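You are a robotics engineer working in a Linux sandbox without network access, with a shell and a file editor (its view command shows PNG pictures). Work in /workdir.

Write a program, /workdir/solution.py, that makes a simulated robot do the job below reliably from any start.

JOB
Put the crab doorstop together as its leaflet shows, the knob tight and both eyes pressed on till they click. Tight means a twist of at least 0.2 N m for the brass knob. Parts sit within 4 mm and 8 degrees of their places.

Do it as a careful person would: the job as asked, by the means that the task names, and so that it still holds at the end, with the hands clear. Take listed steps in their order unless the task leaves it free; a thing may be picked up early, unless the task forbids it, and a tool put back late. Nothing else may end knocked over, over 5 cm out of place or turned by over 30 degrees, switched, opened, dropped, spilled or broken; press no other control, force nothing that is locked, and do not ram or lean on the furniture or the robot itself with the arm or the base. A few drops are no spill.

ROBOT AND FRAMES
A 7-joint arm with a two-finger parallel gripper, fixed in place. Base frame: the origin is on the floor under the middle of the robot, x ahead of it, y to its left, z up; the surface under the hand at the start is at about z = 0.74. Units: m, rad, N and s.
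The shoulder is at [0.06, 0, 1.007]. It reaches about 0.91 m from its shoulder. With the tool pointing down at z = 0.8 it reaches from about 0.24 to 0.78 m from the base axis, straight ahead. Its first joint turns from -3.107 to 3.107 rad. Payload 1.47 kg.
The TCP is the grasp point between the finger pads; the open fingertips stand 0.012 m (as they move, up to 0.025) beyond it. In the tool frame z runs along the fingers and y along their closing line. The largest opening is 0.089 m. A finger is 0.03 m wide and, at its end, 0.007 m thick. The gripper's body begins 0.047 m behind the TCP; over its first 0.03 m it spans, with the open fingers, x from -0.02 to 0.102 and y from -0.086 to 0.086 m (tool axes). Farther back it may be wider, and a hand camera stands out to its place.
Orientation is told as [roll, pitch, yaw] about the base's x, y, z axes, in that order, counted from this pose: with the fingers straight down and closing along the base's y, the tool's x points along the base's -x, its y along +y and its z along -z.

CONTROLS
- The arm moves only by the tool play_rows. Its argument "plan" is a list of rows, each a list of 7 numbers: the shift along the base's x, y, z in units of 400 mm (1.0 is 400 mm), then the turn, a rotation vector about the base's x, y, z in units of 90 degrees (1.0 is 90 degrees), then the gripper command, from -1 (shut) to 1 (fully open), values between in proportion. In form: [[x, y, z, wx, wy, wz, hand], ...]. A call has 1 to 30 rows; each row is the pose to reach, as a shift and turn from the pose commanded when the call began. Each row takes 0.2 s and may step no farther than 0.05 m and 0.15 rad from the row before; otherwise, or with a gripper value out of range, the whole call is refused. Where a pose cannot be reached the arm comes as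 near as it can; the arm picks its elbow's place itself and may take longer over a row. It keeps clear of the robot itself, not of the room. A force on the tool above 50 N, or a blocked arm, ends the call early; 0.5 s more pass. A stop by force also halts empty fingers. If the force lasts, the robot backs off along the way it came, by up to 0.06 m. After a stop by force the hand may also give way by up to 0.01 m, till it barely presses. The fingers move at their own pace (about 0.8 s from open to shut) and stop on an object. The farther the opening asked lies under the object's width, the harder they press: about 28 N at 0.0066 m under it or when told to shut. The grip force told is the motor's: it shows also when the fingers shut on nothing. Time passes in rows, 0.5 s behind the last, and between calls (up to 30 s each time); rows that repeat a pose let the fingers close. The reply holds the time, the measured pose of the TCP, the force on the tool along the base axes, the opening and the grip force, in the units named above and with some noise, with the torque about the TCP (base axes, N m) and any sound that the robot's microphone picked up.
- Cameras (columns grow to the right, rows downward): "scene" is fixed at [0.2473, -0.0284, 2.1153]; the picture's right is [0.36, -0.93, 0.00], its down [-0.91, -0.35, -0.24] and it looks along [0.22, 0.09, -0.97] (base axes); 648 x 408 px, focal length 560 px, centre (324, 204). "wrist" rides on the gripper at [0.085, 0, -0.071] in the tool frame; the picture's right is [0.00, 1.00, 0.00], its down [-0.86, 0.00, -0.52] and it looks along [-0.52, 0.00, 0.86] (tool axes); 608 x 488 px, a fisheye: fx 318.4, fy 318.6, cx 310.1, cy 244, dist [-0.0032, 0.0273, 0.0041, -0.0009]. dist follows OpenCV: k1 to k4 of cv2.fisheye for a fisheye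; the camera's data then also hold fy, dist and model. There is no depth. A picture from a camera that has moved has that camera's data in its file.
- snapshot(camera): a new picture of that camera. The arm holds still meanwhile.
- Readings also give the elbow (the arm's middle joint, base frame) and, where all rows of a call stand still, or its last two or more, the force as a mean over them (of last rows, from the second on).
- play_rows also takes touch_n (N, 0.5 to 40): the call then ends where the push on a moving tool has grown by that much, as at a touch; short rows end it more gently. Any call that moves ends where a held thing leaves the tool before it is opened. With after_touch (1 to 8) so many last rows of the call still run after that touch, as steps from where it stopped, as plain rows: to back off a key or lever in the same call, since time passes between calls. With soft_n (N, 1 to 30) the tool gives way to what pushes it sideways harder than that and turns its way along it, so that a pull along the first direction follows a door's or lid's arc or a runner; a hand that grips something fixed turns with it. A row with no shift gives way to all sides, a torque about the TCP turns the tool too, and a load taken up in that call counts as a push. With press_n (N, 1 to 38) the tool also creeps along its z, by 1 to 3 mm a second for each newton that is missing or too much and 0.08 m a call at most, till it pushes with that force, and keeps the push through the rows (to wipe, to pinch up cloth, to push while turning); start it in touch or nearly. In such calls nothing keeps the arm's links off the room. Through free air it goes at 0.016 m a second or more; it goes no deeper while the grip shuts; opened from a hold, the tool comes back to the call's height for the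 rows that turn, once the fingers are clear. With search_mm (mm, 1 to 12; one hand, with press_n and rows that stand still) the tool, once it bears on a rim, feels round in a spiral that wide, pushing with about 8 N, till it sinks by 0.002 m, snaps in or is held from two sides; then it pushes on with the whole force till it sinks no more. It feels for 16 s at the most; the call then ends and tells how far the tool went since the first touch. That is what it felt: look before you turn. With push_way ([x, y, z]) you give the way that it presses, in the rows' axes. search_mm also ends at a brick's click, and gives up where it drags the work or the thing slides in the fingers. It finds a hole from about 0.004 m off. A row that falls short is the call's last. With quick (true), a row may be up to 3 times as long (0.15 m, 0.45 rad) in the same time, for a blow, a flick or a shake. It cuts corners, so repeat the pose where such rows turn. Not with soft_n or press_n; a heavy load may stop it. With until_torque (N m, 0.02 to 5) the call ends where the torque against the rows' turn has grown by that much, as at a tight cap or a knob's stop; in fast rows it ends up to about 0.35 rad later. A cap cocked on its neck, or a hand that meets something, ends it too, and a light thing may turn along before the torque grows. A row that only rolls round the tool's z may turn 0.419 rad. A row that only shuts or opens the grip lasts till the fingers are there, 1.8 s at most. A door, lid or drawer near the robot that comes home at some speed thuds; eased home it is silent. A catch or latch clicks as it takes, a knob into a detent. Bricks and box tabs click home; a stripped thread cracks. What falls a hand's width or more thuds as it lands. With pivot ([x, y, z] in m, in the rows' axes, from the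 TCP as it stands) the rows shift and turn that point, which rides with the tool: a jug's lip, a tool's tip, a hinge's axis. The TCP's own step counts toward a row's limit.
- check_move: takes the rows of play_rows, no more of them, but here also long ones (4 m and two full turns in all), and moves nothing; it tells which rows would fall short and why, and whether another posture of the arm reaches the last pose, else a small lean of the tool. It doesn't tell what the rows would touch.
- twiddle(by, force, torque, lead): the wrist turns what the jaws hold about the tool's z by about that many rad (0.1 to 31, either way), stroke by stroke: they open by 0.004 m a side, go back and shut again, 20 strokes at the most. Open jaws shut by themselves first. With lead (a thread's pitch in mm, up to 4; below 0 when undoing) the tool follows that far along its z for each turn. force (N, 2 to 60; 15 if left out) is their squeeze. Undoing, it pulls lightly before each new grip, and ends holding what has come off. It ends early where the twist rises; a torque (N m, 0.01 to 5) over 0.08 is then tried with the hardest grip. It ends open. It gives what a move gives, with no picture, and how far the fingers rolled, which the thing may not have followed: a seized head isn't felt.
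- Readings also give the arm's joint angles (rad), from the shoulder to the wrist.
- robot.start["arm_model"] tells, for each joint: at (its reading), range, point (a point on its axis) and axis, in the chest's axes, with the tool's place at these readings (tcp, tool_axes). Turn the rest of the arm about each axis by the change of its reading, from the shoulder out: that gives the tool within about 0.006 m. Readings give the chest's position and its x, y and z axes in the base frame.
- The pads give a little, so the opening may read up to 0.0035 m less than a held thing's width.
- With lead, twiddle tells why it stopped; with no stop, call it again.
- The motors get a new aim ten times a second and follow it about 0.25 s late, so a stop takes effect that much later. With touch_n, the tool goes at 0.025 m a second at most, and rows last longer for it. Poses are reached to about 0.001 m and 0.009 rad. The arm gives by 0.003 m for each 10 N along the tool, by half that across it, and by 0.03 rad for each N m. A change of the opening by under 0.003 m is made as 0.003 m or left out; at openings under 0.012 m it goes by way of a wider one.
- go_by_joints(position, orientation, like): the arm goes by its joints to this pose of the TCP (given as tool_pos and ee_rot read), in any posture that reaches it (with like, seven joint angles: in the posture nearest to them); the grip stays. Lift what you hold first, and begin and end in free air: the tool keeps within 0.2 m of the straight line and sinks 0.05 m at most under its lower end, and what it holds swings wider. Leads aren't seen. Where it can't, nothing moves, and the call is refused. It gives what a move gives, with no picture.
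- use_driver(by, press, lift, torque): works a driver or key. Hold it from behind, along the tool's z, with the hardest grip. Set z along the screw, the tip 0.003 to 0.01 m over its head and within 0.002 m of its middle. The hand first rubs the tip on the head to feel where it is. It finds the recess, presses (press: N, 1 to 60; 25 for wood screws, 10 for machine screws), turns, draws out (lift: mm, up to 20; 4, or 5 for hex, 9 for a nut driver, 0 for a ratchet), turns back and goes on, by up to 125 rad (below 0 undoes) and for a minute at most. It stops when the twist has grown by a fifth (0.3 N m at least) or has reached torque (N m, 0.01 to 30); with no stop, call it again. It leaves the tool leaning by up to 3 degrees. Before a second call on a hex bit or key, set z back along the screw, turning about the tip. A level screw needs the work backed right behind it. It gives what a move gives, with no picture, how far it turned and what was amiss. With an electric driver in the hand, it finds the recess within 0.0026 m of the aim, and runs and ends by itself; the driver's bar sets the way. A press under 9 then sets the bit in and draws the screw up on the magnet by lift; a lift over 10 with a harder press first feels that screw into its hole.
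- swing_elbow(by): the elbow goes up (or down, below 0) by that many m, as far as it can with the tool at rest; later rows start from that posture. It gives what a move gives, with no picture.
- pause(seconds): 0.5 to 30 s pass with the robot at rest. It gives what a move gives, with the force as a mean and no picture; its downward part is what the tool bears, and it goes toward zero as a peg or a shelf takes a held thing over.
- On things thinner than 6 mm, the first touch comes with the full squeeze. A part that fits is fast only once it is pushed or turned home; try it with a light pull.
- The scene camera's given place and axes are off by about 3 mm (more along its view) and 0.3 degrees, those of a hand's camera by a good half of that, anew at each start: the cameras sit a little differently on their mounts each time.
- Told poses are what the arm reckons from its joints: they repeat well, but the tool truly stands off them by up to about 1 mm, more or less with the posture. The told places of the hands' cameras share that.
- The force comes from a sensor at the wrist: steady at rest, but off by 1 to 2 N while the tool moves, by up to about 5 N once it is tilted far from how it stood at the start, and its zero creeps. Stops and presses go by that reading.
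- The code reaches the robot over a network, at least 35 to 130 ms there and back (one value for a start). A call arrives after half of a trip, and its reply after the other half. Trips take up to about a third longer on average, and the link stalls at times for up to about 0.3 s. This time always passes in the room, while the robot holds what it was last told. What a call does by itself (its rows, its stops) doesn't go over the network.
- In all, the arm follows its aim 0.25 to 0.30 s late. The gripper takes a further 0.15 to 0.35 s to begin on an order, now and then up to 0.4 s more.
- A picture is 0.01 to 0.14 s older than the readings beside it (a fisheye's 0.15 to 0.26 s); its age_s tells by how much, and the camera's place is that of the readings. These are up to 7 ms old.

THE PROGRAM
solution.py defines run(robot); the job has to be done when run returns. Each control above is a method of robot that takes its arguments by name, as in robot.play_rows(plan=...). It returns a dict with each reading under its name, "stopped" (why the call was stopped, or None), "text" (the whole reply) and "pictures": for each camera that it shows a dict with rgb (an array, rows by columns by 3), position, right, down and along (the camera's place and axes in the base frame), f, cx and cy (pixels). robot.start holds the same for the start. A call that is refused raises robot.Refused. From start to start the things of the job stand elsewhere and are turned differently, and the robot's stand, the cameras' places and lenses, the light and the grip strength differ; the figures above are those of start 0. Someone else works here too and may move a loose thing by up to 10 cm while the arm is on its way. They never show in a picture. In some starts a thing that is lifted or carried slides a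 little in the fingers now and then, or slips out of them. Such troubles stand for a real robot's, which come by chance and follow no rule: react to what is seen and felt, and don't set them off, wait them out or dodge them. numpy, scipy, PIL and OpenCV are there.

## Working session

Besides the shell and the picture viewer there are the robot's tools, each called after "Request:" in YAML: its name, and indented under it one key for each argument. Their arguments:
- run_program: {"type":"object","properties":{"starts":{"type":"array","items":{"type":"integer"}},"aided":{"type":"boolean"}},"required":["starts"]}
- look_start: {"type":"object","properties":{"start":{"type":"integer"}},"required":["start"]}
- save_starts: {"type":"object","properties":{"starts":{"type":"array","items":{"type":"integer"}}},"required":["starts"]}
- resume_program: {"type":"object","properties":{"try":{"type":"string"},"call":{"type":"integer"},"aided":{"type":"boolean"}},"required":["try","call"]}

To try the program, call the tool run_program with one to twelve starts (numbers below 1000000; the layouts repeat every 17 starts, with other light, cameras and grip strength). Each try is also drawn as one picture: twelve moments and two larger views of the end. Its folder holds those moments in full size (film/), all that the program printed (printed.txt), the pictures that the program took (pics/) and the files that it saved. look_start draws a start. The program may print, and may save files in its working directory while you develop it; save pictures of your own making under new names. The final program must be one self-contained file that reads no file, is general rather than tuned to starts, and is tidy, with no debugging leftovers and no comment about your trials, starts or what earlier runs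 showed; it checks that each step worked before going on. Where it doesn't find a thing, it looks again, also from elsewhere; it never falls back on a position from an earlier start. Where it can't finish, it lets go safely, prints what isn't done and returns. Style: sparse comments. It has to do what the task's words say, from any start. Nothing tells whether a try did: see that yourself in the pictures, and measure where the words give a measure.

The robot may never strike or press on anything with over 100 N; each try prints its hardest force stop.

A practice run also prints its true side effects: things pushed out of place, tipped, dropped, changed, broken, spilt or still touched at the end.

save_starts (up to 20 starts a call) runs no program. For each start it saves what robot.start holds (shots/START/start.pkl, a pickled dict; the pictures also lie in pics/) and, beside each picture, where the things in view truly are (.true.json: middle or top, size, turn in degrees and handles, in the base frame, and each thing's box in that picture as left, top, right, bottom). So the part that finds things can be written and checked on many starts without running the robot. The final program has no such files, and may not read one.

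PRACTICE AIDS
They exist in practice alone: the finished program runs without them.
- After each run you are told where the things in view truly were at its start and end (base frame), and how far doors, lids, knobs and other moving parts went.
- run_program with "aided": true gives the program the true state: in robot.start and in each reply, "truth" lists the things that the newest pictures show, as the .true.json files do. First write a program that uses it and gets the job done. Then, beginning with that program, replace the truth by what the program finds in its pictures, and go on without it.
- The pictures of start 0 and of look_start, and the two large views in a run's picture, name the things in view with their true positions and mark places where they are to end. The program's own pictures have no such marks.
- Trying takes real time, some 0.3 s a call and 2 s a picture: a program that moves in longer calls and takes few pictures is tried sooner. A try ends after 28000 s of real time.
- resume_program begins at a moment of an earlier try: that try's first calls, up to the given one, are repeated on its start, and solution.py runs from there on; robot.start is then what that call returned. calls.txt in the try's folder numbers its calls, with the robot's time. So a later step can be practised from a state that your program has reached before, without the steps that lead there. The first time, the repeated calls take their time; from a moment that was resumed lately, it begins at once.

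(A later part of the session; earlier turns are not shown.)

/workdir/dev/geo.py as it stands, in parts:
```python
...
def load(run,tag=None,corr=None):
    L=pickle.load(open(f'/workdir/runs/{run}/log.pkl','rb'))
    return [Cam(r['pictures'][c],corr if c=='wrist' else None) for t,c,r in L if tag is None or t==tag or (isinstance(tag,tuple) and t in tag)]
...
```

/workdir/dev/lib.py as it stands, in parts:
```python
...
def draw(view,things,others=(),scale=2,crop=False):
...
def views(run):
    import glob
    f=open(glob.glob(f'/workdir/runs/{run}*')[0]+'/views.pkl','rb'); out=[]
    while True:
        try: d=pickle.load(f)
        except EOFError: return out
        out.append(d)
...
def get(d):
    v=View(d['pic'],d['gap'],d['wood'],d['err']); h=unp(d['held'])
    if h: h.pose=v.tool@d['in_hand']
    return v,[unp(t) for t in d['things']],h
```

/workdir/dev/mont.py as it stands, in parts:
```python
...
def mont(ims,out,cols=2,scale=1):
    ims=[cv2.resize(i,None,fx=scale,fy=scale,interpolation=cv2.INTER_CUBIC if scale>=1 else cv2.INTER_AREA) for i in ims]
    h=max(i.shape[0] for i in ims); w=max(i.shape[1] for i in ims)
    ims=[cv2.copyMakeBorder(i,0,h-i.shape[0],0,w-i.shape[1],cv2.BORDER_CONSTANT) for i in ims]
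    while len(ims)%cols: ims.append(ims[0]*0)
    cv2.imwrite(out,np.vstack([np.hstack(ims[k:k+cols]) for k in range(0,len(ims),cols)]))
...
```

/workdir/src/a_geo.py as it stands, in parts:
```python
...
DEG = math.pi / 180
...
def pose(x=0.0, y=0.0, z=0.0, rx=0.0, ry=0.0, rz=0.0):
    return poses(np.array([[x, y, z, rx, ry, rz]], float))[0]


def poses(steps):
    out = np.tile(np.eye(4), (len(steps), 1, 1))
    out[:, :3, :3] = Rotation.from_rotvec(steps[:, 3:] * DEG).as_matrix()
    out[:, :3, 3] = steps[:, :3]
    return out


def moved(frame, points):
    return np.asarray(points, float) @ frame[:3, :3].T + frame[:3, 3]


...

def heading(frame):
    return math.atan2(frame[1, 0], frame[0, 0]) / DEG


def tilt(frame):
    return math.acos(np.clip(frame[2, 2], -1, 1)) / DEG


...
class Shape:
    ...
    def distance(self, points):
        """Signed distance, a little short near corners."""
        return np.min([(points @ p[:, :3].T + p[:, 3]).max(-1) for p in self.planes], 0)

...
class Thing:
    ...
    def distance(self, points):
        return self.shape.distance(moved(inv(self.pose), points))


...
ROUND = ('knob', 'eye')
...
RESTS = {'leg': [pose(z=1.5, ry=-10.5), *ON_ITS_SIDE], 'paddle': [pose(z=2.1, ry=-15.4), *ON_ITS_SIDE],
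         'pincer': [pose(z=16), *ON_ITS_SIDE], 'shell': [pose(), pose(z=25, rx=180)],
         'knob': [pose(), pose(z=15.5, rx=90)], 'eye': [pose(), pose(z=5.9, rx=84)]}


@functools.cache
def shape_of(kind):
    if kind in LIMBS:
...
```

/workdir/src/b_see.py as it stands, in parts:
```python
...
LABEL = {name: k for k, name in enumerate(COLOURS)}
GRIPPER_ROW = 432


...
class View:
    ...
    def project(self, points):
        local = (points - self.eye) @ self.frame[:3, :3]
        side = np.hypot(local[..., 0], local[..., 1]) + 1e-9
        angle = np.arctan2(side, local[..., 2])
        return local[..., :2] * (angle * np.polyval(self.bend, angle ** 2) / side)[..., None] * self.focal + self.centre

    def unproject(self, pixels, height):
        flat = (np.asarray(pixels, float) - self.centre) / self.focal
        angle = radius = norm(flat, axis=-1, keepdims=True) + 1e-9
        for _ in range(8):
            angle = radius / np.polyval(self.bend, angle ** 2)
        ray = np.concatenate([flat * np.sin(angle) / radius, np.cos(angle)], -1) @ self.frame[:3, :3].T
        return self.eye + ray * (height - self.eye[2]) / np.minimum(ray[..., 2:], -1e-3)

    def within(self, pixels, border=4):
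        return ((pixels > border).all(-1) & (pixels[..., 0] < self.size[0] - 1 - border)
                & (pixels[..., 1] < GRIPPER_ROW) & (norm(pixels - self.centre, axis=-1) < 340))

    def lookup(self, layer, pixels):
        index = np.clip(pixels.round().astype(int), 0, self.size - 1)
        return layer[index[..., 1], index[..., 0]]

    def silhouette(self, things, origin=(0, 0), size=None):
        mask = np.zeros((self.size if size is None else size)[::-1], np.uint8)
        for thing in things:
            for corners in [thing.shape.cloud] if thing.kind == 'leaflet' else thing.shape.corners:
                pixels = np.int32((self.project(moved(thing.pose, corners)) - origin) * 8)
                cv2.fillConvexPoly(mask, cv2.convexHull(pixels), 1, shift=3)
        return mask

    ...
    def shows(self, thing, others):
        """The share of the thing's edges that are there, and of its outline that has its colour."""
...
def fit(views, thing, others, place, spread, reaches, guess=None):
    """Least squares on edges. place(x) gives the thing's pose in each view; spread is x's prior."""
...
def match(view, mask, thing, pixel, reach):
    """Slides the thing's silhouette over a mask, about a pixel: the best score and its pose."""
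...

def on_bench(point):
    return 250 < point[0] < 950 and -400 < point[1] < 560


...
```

```bash
cd /workdir; grep -B4 "skip eye" runs/013_start[58]/trace.txt | cut -c1-330 | cut -d: -f2- | head -12; python - <<'E'
p='src/b_see.py'; s=open(p).read()
s=s.replace('''def on_bench(point):''','''def evidence(view, kind, others):
    """Per pixel: 1 where the kind's colour is not accounted for, -1 where it cannot be, else near 0."""
    alike = view.silhouette([t for t in others if t.kind in (kind, 'leaflet')])
    layer = np.where(view.labels == LABEL[kind], 1.0 - cv2.dilate(alike, np.ones((3, 3))),
                     0.7 * view.silhouette([t for t in others if t.kind != 'board']) - 1)
    blind = cv2.dilate(view.silhouette([view.fingers, *view.load]), np.ones((13, 13))) > 0
    blind |= ~view.within(np.dstack(np.meshgrid(*map(np.arange, view.size))))
    return np.float32(np.where(blind, 0, layer))


def patches(view, kind, others):
    """Where a picture has unaccounted patches of the kind's colour: place and share of a part's size."""
    mask = cv2.morphologyEx(np.uint8(evidence(view, kind, others) > 0.5), cv2.MORPH_OPEN, np.ones((4, 4)))
    _, _, stats, centres = cv2.connectedComponentsWithStats(mask)
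    for area, pixel in zip(stats[1:, cv2.CC_STAT_AREA], centres[1:]):
        place = view.unproject(pixel, 15)
        size = area * (norm(place - view.eye) / view.focal[0]) ** 2 / LOOKS_AS_BIG_AS[kind]
        if on_bench(place) and 0.15 < size < 4:
            yield place, size


def seek(views, kind, near, others):
    """A part that lies about in any way, from several pictures of it, with the merit of the match."""
    layers = [cv2.GaussianBlur(evidence(view, kind, others), (0, 0), 1.2) for view in views]
    shape, rng = shape_of(kind), np.random.default_rng(0)

    def support(points):
        return np.mean([view.lookup(layer, view.project(points)) for view, layer in zip(views, layers)], 0)

    def score(frames):
        placed = points @ frames[:, :3, :3].transpose(0, 2, 1) + frames[:, None, :3, 3]
        return support(placed).mean(1) + 0.05 * np.minimum(placed[..., 2].min(1) + 1, 0)

    reach = shape.radius + 16
    room = np.mgrid[-reach:reach:3, -reach:reach:3, 2:80:3].reshape(3, -1).T + (*near[:2], 0)
    room = room[support(room) > 0.6]
    if len(room) < 10:
        return 0, None
    points = shape.middle + rng.uniform(-1, 1, (60000, 3)) * np.ptp(shape.cloud, axis=0) / 2
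    points = points[abs(shape.distance(points) + 1.2) < 0.7][:120]
    centre = points.mean(0)
    resting = np.array([pose(rz=yaw) @ rest for rest in RESTS[kind] for yaw in range(0, 360, 10)])
    tumbled = poses(np.c_[np.zeros((4000, 3)), Rotation.random(4000, 0).as_rotvec() / DEG])
    ranked = []
    for frames, free, bonus in ((resting, np.array([1, 1, 0, 0, 0, 1]), 0.12), (tumbled, np.ones(6), 0)):
        frames[:, :3, 3] += (room.mean(0) - frames[:, :3, :3] @ centre - frames[:, :3, 3]) * free[:3]
        frames = frames[np.argsort(-score(frames))[:40]]
        for scale in (6, 6, 4, 4, 3, 3, 2, 2, 1, 1):
            steps = np.vstack([np.zeros(6), rng.normal(size=(40, 6))]) * free * scale * (1, 1, 1, 2, 2, 2)
            trials = np.array([nudged(frame, centre, steps) for frame in frames])
            frames = trials[np.arange(len(frames)), score(trials.reshape(-1, 4, 4)).reshape(len(frames), -1).argmax(1)]
        rivals = []
        for frame in frames[np.argsort(-score(frames))]:
            if len(rivals) < 5 and all(unlike(kind, frame, rival) for rival in rivals):
                rivals.append(frame)
        for frame in rivals:
            def place(x):
                return [nudged(frame, centre, x[None])[0]] * len(views)

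            x = fit(views, Thing(kind, frame), others, place, free * (3, 3, 3, 6, 6, 6) + 0.01, (5, 4, 2.5, 1.5, 1.5))
            thing = Thing(kind, place(x)[0])
            edges = np.median([view.shows(thing, others)[0] for view in views])
            filled = np.mean(thing.distance(room) < 3)
            ranked.append((edges + 0.5 * filled + 0.5 * score(thing.pose[None])[0] + bonus, thing))
    return max(ranked, key=lambda result: result[0])


def on_bench(point):''')
s=s.replace("GRIPPER_ROW = 432\n","LOOKS_AS_BIG_AS = {'leg': 1500, 'paddle': 1800, 'pincer': 2500, 'shell': 14000, 'knob': 800, 'eye': 280}\nGRIPPER_ROW = 432\n")
open(p,'w').write(s)
p='src/a_geo.py'; s=open(p).read()
s=s.replace('''def heading(frame):''','''def nudged(frame, centre, steps):
    """The pose after each of these shifts and turns about a point of its own, along the base's axes."""
    about = pose(*moved(frame, centre))
    return about @ poses(steps) @ inv(about) @ frame


def heading(frame):''')
s=s.replace('''@functools.cache
def shape_of''','''def unlike(kind, a, b):
    """Whether two poses of a part differ much, its symmetry aside."""
    return a[:3, 2] @ b[:3, 2] < 0.9 or (kind not in ROUND and a[:3, 0] @ b[:3, 0] < 0.9)


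@functools.cache
def shape_of''')
s=s.replace("'knob': [pose(), pose(z=15.5, rx=90)]","'knob': [pose(), pose(z=15.5, rx=90), pose(z=23, rx=180)]")
open(p,'w').write(s)
E
cd dev; cat > t8.py <<'E'
exec(open("lib.py").read())
import sys
for run in sys.argv[1:]:
    V=views(run); log=pickle.load(open(f'/workdir/runs/{run}/drops.pkl','rb')); strays=[]; ims=[]
    for kind,c,n0,t in log:
        far=[get(V[n0+k])[0] for k in range(3)]; close=[get(V[n0+3+k])[0] for k in range(3)]; things=get(V[n0+3])[1]
        others=things+strays
        P=[(p,sz) for v in far for p,sz in patches(v,kind,others)]
        near=min(P,key=lambda q:norm(q[0]-c))[0] if P else c
        t0=time.time(); m,th=seek(close,kind,near,others)
        if th is None: print(kind,'NONE'); continue
        print(f"{kind:7s} patches {len(P)} near {norm((near-c)[:2]):.0f} merit {m:.2f} err {(th.middle-c).round(1)} tilt {tilt(th.pose):.0f}/{t['tilt']} yaw {heading(th.pose):.0f}/{t['yaw']}",np.array([v.shows(th,others)[0] for v in close]),f'{time.time()-t0:.0f}s')
        im=draw(close[1],[th],others,2,True); k=240/max(im.shape[:2]); im=cv2.resize(im,None,fx=k,fy=k,interpolation=cv2.INTER_AREA); ims.append(cv2.copyMakeBorder(im,0,242-im.shape[0],0,242-im.shape[1],0))
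        strays.append(th)
    mont(ims,f'../v/{run}.png',5,1)
E
python t8.py 013_start5 > /tmp/o5 2>&1 & python t8.py 013_start8 013_start9; wait; cat /tmp/o5
```

```text
 'swimming paddle', 'centre': [0.543, 0.258, 0.769], 'size': [0.09, 0.016, 0.046], 'yaw': -149.0, 'tilt': 0, 'foot_top_z': [0.746, 0.791]}
runs/013_start5/trace.txt-[297   470] pick eye[713.1,-284.6,-0.0,-0.0,0.0,-0.1] grip(w15.5,lean0,yaw180)
 row 18 (row 18: joint 1 at its end (1 is at the shoulder); short by 0.026 m and 0.122 rad)
 out of reach
[298   475] skip eye the arm stopped: out of reach
--
 'walking leg', 'centre': [0.603, -0.099, 0.775], 'size': [0.093, 0.016, 0.058], 'yaw': -169.0, 'tilt': 0, 'foot_top_z': [0.746, 0.803]}
runs/013_start8/trace.txt-[151   253] pick eye[715.6,-272.4,-0.0,0.0,-0.0,0.0] grip(w15.5,lean0,yaw180)
 row 12 (row 12: joint 1 at its end (1 is at the shoulder); short by 0.004 m and 0.035 rad)
 out of reach
[152   256] skip eye the arm stopped: out of reach
--
leg     patches 3 near 3 merit 1.64 err [ 0.5 -1.5 -0.4] tilt 98/97 yaw -165/-164.0 [0.9  0.83 0.89] 2s
pincer  patches 3 near 7 merit 1.62 err [ 0.2  0.8 -1. ] tilt 90/90 yaw 177/175.0 [0.8  0.72 0.81] 2s
paddle  patches 1 near 42 merit 1.04 err [  1.4  -3.1 -17.1] tilt 15/140 yaw -99/84.0 [0.43 0.25 0.28] 1s
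leg     patches 3 near 8 merit 1.60 err [ 0.1 -0.2 -3. ] tilt 1/0 yaw -169/-169.0 [0.77 0.93 0.99] 1s
leg     patches 6 near 17 merit 0.97 err [ 0.2  2.1 -0.1] tilt 29/43 yaw 94/96.0 [0.32 0.43 0.37] 1s
pincer  patches 2 near 7 merit 1.48 err [ 0.3 -0.2 -1.4] tilt 1/0 yaw -164/-164.0 [0.77 0.9  0.88] 2s
paddle  patches 3 near 1 merit 1.73 err [-0.4 -0.4 -1.1] tilt 15/15 yaw 84/84.0 [0.89 0.82 0.8 ] 2s
shell   patches 4 near 9 merit 1.12 err [-0.3 -0.8 -2.9] tilt 4/6 yaw -93/-93.0 [0.51 0.48 0.53] 2s
leg     patches 3 near 9 merit 1.62 err [ 1.4  0.8 -1.1] tilt 1/0 yaw -172/-172.0 [0.9  0.93 0.95] 2s
pincer  patches 3 near 1 merit 1.63 err [ 1.7  0.6 -0.2] tilt 103/104 yaw 178/177.0 [0.87 0.93 0.91] 2s
paddle  patches 2 near 1 merit 1.28 err [2.7 0.1 0.3] tilt 22/6 yaw 16/-164.0 [0.64 0.71 0.3 ] 1s
leg     patches 4 near 13 merit 1.59 err [0.8 2.8 0.9] tilt 103/104 yaw -145/-146.0 [0.94 0.93 0.91] 1s
knob    patches 4 near 3 merit 1.48 err [1.7 1.5 4.5] tilt 90/0 yaw -2/-72.0 [0.5  0.67 0.45] 1s
leg     patches 6 near 2 merit 1.76 err [2.1 0.8 0.3] tilt 90/90 yaw -76/-75.0 [0.91 0.8  0.96] 1s
pincer  patches 3 near 6 merit 1.59 err [ 1.7  0.4 -0.2] tilt 115/113 yaw -108/-107.0 [0.87 0.92 0.87] 1s
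paddle  patches 3 near 23 merit 1.45 err [ 1.2  1.3 -0.1] tilt 1/0 yaw -153/-154.0 [0.8  0.71 0.79] 1s
shell   patches 4 near 11 merit 1.56 err [1.1 0.5 0.5] tilt 0/0 yaw -106/-106.0 [0.9  0.94 0.9 ] 2s
leg     patches 3 near 7 merit 1.72 err [1.1 1.7 0.3] tilt 90/90 yaw 173/173.0 [0.87 0.88 0.73] 1s
pincer  patches 3 near 5 merit 1.59 err [-0.3 -0.6 -0.7] tilt 79/79 yaw 116/117.0 [0.94 0.88 0.88] 2s
paddle  patches 1 near 24 merit 1.38 err [ 1.2  0.7 -0.2] tilt 52/54 yaw -147/-147.0 [0.84 0.85 0.85] 1s
leg     patches 4 near 3 merit 1.56 err [ 1.4 -1.8 -0.5] tilt 92/90 yaw 179/-180.0 [0.82 0.89 0.87] 1s
eye     patches 44 near 2 merit 1.88 err [-0.  -0.3  0.2] tilt 84/85 yaw -139/-122.0 [1. 1. 1.] 1s
knob    patches 5 near 2 merit 1.40 err [1.5 1.7 3.2] tilt 52/167 yaw 161/-34.0 [0.69 0.57 0.57] 1s
leg     patches 7 near 6 merit 1.61 err [ 1.3  0.9 -0.6] tilt 93/92 yaw 156/155.0 [0.95 1.   0.93] 2s
pincer  patches 3 near 8 merit 1.55 err [0.1 1.1 0. ] tilt 81/81 yaw -165/-166.0 [0.87 0.9  1.  ] 2s
paddle  patches 3 near 12 merit 1.51 err [ 0.9  0.6 -0.8] tilt 2/0 yaw -149/-149.0 [0.84 0.82 0.88] 1s
shell   patches 4 near 6 merit 1.07 err [ 1.2  0.3 -4.4] tilt 11/13 yaw -80/-83.0 [0.48 0.36 0.56] 3s
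```

```bash
cd /workdir; wc -l src/*.py dev/*.py; cat src/a_geo.py
```

```text
   287 src/a_geo.py
   421 src/b_see.py
   123 src/c_arm.py
   494 src/d_job.py
    49 dev/base0.py
     4 dev/build.py
    30 dev/col.py
    78 dev/dev.py
    23 dev/e1.py
    27 dev/e2.py
    33 dev/e3.py
    17 dev/e4.py
     9 dev/e5.py
    38 dev/e6.py
    13 dev/f_b2.py
    21 dev/f_belly.py
    37 dev/f_car.py
    20 dev/f_car0.py
    10 dev/f_fing.py
    21 dev/f_hub.py
     5 dev/f_leaf.py
    31 dev/f_limb.py
    94 dev/fit0.py
     5 dev/g.py
    50 dev/geo.py
    33 dev/lay.py
    38 dev/lib.py
    10 dev/mont.py
    23 dev/res.py
    14 dev/t1.py
    13 dev/t2.py
    14 dev/t3.py
     5 dev/t4.py
     7 dev/t5.py
     8 dev/t6.py
    14 dev/t7.py
    15 dev/t8.py
    15 dev/truthjob.py
    34 dev/x.py
  2183 total
"""Puts the crab doorstop together, guided by the wrist camera and the force sensor.

Lengths are in mm and angles in degrees. Poses are 4 x 4 matrices in the base frame, with
heights counted from the table top.
"""
import contextlib
import functools
import itertools
import math

import cv2
import numpy as np
from numpy.linalg import inv, norm
from scipy.optimize import least_squares
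from scipy.spatial import ConvexHull
from scipy.spatial.transform import Rotation

TABLE = 740.0
DEG = math.pi / 180


class Trouble(Exception):
    """A step did not work."""


# ---------------------------------------------------------------- geometry

def pose(x=0.0, y=0.0, z=0.0, rx=0.0, ry=0.0, rz=0.0):
    return poses(np.array([[x, y, z, rx, ry, rz]], float))[0]


def poses(steps):
    out = np.tile(np.eye(4), (len(steps), 1, 1))
    out[:, :3, :3] = Rotation.from_rotvec(steps[:, 3:] * DEG).as_matrix()
    out[:, :3, 3] = steps[:, :3]
    return out


def moved(frame, points):
    return np.asarray(points, float) @ frame[:3, :3].T + frame[:3, 3]


def raised(frame, height):
    return pose(z=height) @ frame


def nudged(frame, centre, steps):
    """The pose after each of these shifts and turns about a point of its own, along the base's axes."""
    about = pose(*moved(frame, centre))
    return about @ poses(steps) @ inv(about) @ frame


def heading(frame):
    return math.atan2(frame[1, 0], frame[0, 0]) / DEG


def tilt(frame):
    return math.acos(np.clip(frame[2, 2], -1, 1)) / DEG


def levelled(frame):
    return pose(*frame[:2, 3], rz=heading(frame))


def apart(a, b):
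    """Distance and angle between two poses."""
    return norm(a[:3, 3] - b[:3, 3]), Rotation.from_matrix(a[:3, :3].T @ b[:3, :3]).magnitude() / DEG


def ring(a, b, z, count=16, at=(0, 0)):
    t = np.arange(count) * 2 * math.pi / count
    return np.c_[at[0] + a * np.cos(t), at[1] + b * np.sin(t), np.full(count, float(z))]


def square(half, z):
    return np.array([[half, -half, z], [half, half, z], [-half, half, z], [-half, -half, z]], float)


def box(xs, ys, zs):
    return np.array(list(itertools.product(xs, ys, zs)), float)


def turned(profile, count=16, at=(0, 0)):
    return np.vstack([ring(r, r, z, count, at) for r, z in profile])


def slab(outline, half):
    return np.array([(x, y, z) for x, z in outline for y in (-half, half)], float)


class Shape:
    """A union of convex pieces, with the edges that a camera can see on it."""

    def __init__(self, pieces, rims=(), crease=25, floor=-99):
        hulls = [ConvexHull(piece) for piece in pieces]
        self.corners = [hull.points[hull.vertices] for hull in hulls]
        self.planes = [np.unique(hull.equations.round(5), axis=0) for hull in hulls]
        every = np.vstack(self.corners)
        self.middle = (every.min(0) + every.max(0)) / 2
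        self.radius = norm(every - self.middle, axis=1).max()
        edges, cloud = [], [every]
        for k, hull in enumerate(hulls):
            own = np.vstack([self.cut(*edge) for edge in self.hull_edges(hull)])
            centres = own[:, :2].mean(1)
            cloud.append(centres)
            keep = centres[:, 2] > floor
            for other in self.planes[:k] + self.planes[k + 1:]:
                keep &= (centres @ other[:, :3].T + other[:, 3]).max(1) > 0.05
            edges.append(own[keep])
        for rim, up in rims:
            normal = np.array([0.0, 0.0, up])
            edges += [self.cut(a, b, normal, normal) for a, b in zip(rim, np.roll(rim, -1, 0))]
        edges = np.vstack(edges)
        self.ends, self.faces = edges[:, :2], edges[:, 2:]
        bend = (self.faces[:, 0] * self.faces[:, 1]).sum(1)
        self.smooth = (bend > math.cos(crease * DEG)) & (bend < 1)
        cloud = np.vstack(cloud)
        self.cloud = cloud[np.unique((cloud / 4).round(), axis=0, return_index=True)[1]]

    @staticmethod
    def hull_edges(hull):
        normals = hull.equations[:, :3]
        for i, neighbours in enumerate(hull.neighbors):
            for k, j in enumerate(neighbours):
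                if i < j and normals[i] @ normals[j] < 0.9999:
                    yield *hull.points[np.delete(hull.simplices[i], k)], normals[i], normals[j]

    @staticmethod
    def cut(a, b, face, other_face):
        stops = np.linspace(a, b, math.ceil(norm(b - a) / 6.5) + 1)
        return np.array([(p, q, face, other_face) for p, q in zip(stops, stops[1:])])

    def distance(self, points):
        """Signed distance, a little short near corners."""
        return np.min([(points @ p[:, :3].T + p[:, 3]).max(-1) for p in self.planes], 0)

    def hides(self, points, eye, margin):
        hidden = np.zeros(len(points), bool)
        for plane in self.planes:
            room = margin - points @ plane[:, :3].T - plane[:, 3]
            rate = (eye - points) @ plane[:, :3].T + 1e-12
            t = room / rate
            hidden |= np.where(rate < 0, t, 0).max(1, initial=0) < np.where(rate > 0, t, 1).min(1, initial=1)
        return hidden


class Thing:
    def __init__(self, kind, frame, shape=None):
        self.kind, self.pose = kind, frame
        self.shape = shape or shape_of(kind)
        self.seat = None

    @property
    def middle(self):
        return moved(self.pose, self.shape.middle)

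    @property
    def cloud(self):
        return moved(self.pose, self.shape.cloud)

    def at(self, frame):
        return Thing(self.kind, frame, self.shape)

    def distance(self, points):
        return self.shape.distance(moved(inv(self.pose), points))


def clearance(things, others, enough=30.0):
    """The smallest gap between two groups of things."""
    least = enough
    for a, b in itertools.product(things, others):
        if norm(a.middle - b.middle) < a.shape.radius + b.shape.radius + least:
            least = min(least, b.distance(a.cloud).min(), a.distance(b.cloud).min())
    return least


# ---------------------------------------------------------------- the parts and the hand

PLATE = 16.0
PEG_TOP = 28.9
STUD_TOP = 70.0
THREAD_PITCH = 1.25
RAIL = 22.0
PIN_PITCH = 35.0
PEGS = [('leg', 59, -23, -25), ('leg', 67, 1, 2), ('leg', 57, 25, 28),
        ('paddle', 33, 40, 60), ('pincer', 34, -40, -62)]
LIMB_SEATS = [(kind, pose(side * x, y, PLATE, rz=way if side > 0 else 180 - way))
              for kind, x, y, way in PEGS for side in (1, -1)]
SHELL_SEAT = pose(z=30)
KNOB_SEAT = pose(z=55)
EYE_SEATS = [pose(side * 17, -42, 42.8) for side in (1, -1)]
ROUND = ('knob', 'eye')

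# Thickness, then the side view in convex pieces, from the middle of the hub's underside.
LIMBS = {
    'leg': (12, [[(8, 0), (31.5, 0), (30, 14), (8, 14)],
                 [(31.5, 0), (52.5, 21.3), (51.9, 38.7), (30, 14)],
                 [(52.5, 21.3), (68.3, 7.9), (80.8, 13.8), (58.4, 37.1), (51.9, 38.7)],
                 [(68.3, 7.9), (78.5, -16), (84, -16), (80.8, 13.8)]]),
    'paddle': (12, [[(8, 0), (31, 0), (30.8, 13.8), (8, 13.8)],
                    [(31, 0), (38.3, 3.6), (38.7, 17.4), (30.8, 13.8)],
                    [(38.3, 3.6), (50, -16), (67.5, -16), (81.1, 2.3), (77.3, 21.1), (71.4, 26.6),
                     (52.4, 28.7), (38.7, 17.4)]]),
    'pincer': (14, [[(8, 0), (27.1, 0), (34.3, 13.8), (8, 13.8)],
                    [(27.1, 0), (40.1, -16), (59.4, -16), (83.8, -5.4), (83.3, 8.4), (70.4, 18.5),
                     (34.3, 13.8)],
                    [(83.8, -5.4), (103.9, 13.4), (83.3, 8.4)],
                    [(34.3, 13.8), (70.4, 18.5), (81, 31.7), (83.7, 45.6), (53.8, 41.2)],
                    [(81, 31.7), (101.6, 29.3), (83.7, 45.6)]]),
}
SHELL_OUTLINE = [(0, -57), (33, -54.4), (60.6, -42.5), (82.3, -15.5), (81.9, 8.2), (63.9, 36),
                 (35.9, 55), (0, 57.9)]

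# How a part can rest on the table, the upright pose first.
ON_ITS_SIDE = [pose(z=8.2, ry=1.4) @ pose(rx=side * 90) for side in (1, -1)]
RESTS = {'leg': [pose(z=1.5, ry=-10.5), *ON_ITS_SIDE], 'paddle': [pose(z=2.1, ry=-15.4), *ON_ITS_SIDE],
         'pincer': [pose(z=16), *ON_ITS_SIDE], 'shell': [pose(), pose(z=25, rx=180)],
         'knob': [pose(), pose(z=15.5, rx=90), pose(z=23, rx=180)], 'eye': [pose(), pose(z=5.9, rx=84)]}


def unlike(kind, a, b):
    """Whether two poses of a part differ much, its symmetry aside."""
    return a[:3, 2] @ b[:3, 2] < 0.9 or (kind not in ROUND and a[:3, 0] @ b[:3, 0] < 0.9)


@functools.cache
def shape_of(kind):
    if kind in LIMBS:
        thickness, pieces = LIMBS[kind]
        hub = box((-8, 8), (-8, 8), (0, 14))
        return Shape([hub] + [slab(piece, thickness / 2) for piece in pieces],
                     [(square(4.35, 14), 1), (square(4.35, 0), -1)])
    if kind == 'belly':
        peg = np.vstack([square(4.05, 0), square(4.05, 10.3), square(2.85, PEG_TOP - PLATE)])
        return Shape([np.vstack([ring(80, 56, 0, 20), ring(80, 56, PLATE, 20)]),
                      turned([(4, PLATE), (4, 68), (3, STUD_TOP)]),
                      turned([(3, PLATE), (3, 43)], at=(0, 30))]
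                     + [moved(seat, peg) for _, seat in LIMB_SEATS], crease=40, floor=PLATE - 1)
    if kind == 'shell':
        edge = [(s * x, y, z) for x, y in SHELL_OUTLINE for s in (1, -1) for z in (0, 4)]
        pieces = [np.vstack([edge, ring(40, 32, 11)]),
                  np.vstack([ring(26, 19.1, 10, 24), ring(26, 19.1, 21.9, 24), ring(22, 16, 25, 24)])]
        for s in (1, -1):
            pieces += [np.array([(s * x, y, z) for x, y in ((103, -8.5), (78, -3), (78, -18.5))
                                 for z in (0, 4)]),
                       turned([(6.3, 5), (6.3, 11.5)], 12, (s * 17, -42)),
                       turned([(2.2, 11.5), (2.2, 20.5)], 12, (s * 17, -42))]
        return Shape(pieces, [(ring(4.45, 4.45, 25, 12), 1), (ring(3.55, 3.55, 11.1, 8, (0, 30)), 1)], 35)
    if kind == 'knob':
        return Shape([turned([(10, 0), (10, 4)], 12),
                      moved(pose(rz=15), turned([(16, 4), (16, 17), (12, 20.5), (6.5, 22.5), (1, 23)], 12))], crease=120)
    if kind == 'eye':
        ball = [(7.75 * math.cos(a * DEG), 17.2 + 7.75 * math.sin(a * DEG)) for a in range(-80, 81, 20)]
        return Shape([turned([(6.1, 0), (6.1, 12.5)], 12), turned(ball)], crease=120)
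    if kind == 'board':
        return Shape([box((-15, 111), (-88, 88), (0, 6)), box((-11, 10), (-88, 88), (0, RAIL))]
                     + [turned([(2.5, RAIL), (2.5, 30)], 8, (0, PIN_PITCH * k)) for k in range(-2, 3)])
    return Shape([np.vstack([box((0, 190), (-212, 212), (0,)), box((154,), (-212, 212), (267,))])])


FINGERS_DOWN = pose(ry=180)
CAMERA_MOUNT = np.array([[0, -0.8554, -0.518, 85.4], [1, 0, 0, 0], [0, -0.518, 0.8554, -70.5], [0, 0, 0, 1]])
FULL_OPENING = 89.0


def fingertip(gap):
    """How far the fingertips stand beyond the TCP."""
    return 23.5 - 11.5 * ((gap - 8) / 81) ** 2


@functools.cache
def hand_shapes(gap):
    """The fingers and the gripper's body at this opening."""
    inner, tip = gap / 2, fingertip(gap)
    finger = np.vstack([box((-15, 15), (inner, inner + thick), (tip - back,))
                        for back, thick in ((0, 7), (18, 13), (45, 17))])
    knuckle = np.vstack([box((-17, 17), (inner + 3, inner + 20), (tip - 40,)),
                         box((-20, 20), (inner + 3, inner + 44), (-47,))])
    fingers = Shape([piece * (1, side, 1) for piece in (finger, knuckle) for side in (1, -1)])
    wide = max(inner + 44, 62)
    body = Shape([box((-20, 20), (-wide, wide), (-77, -47)), box((20, 102), (-28, 28), (-120, -47)),
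                  box((-45, 45), (-62, 62), (-150, -77)), box((-55, 55), (-55, 55), (-300, -150))])
    return fingers, body


def hand(tool, gap):
    return [Thing('hand', tool, shape) for shape in hand_shapes(round(gap))]
```

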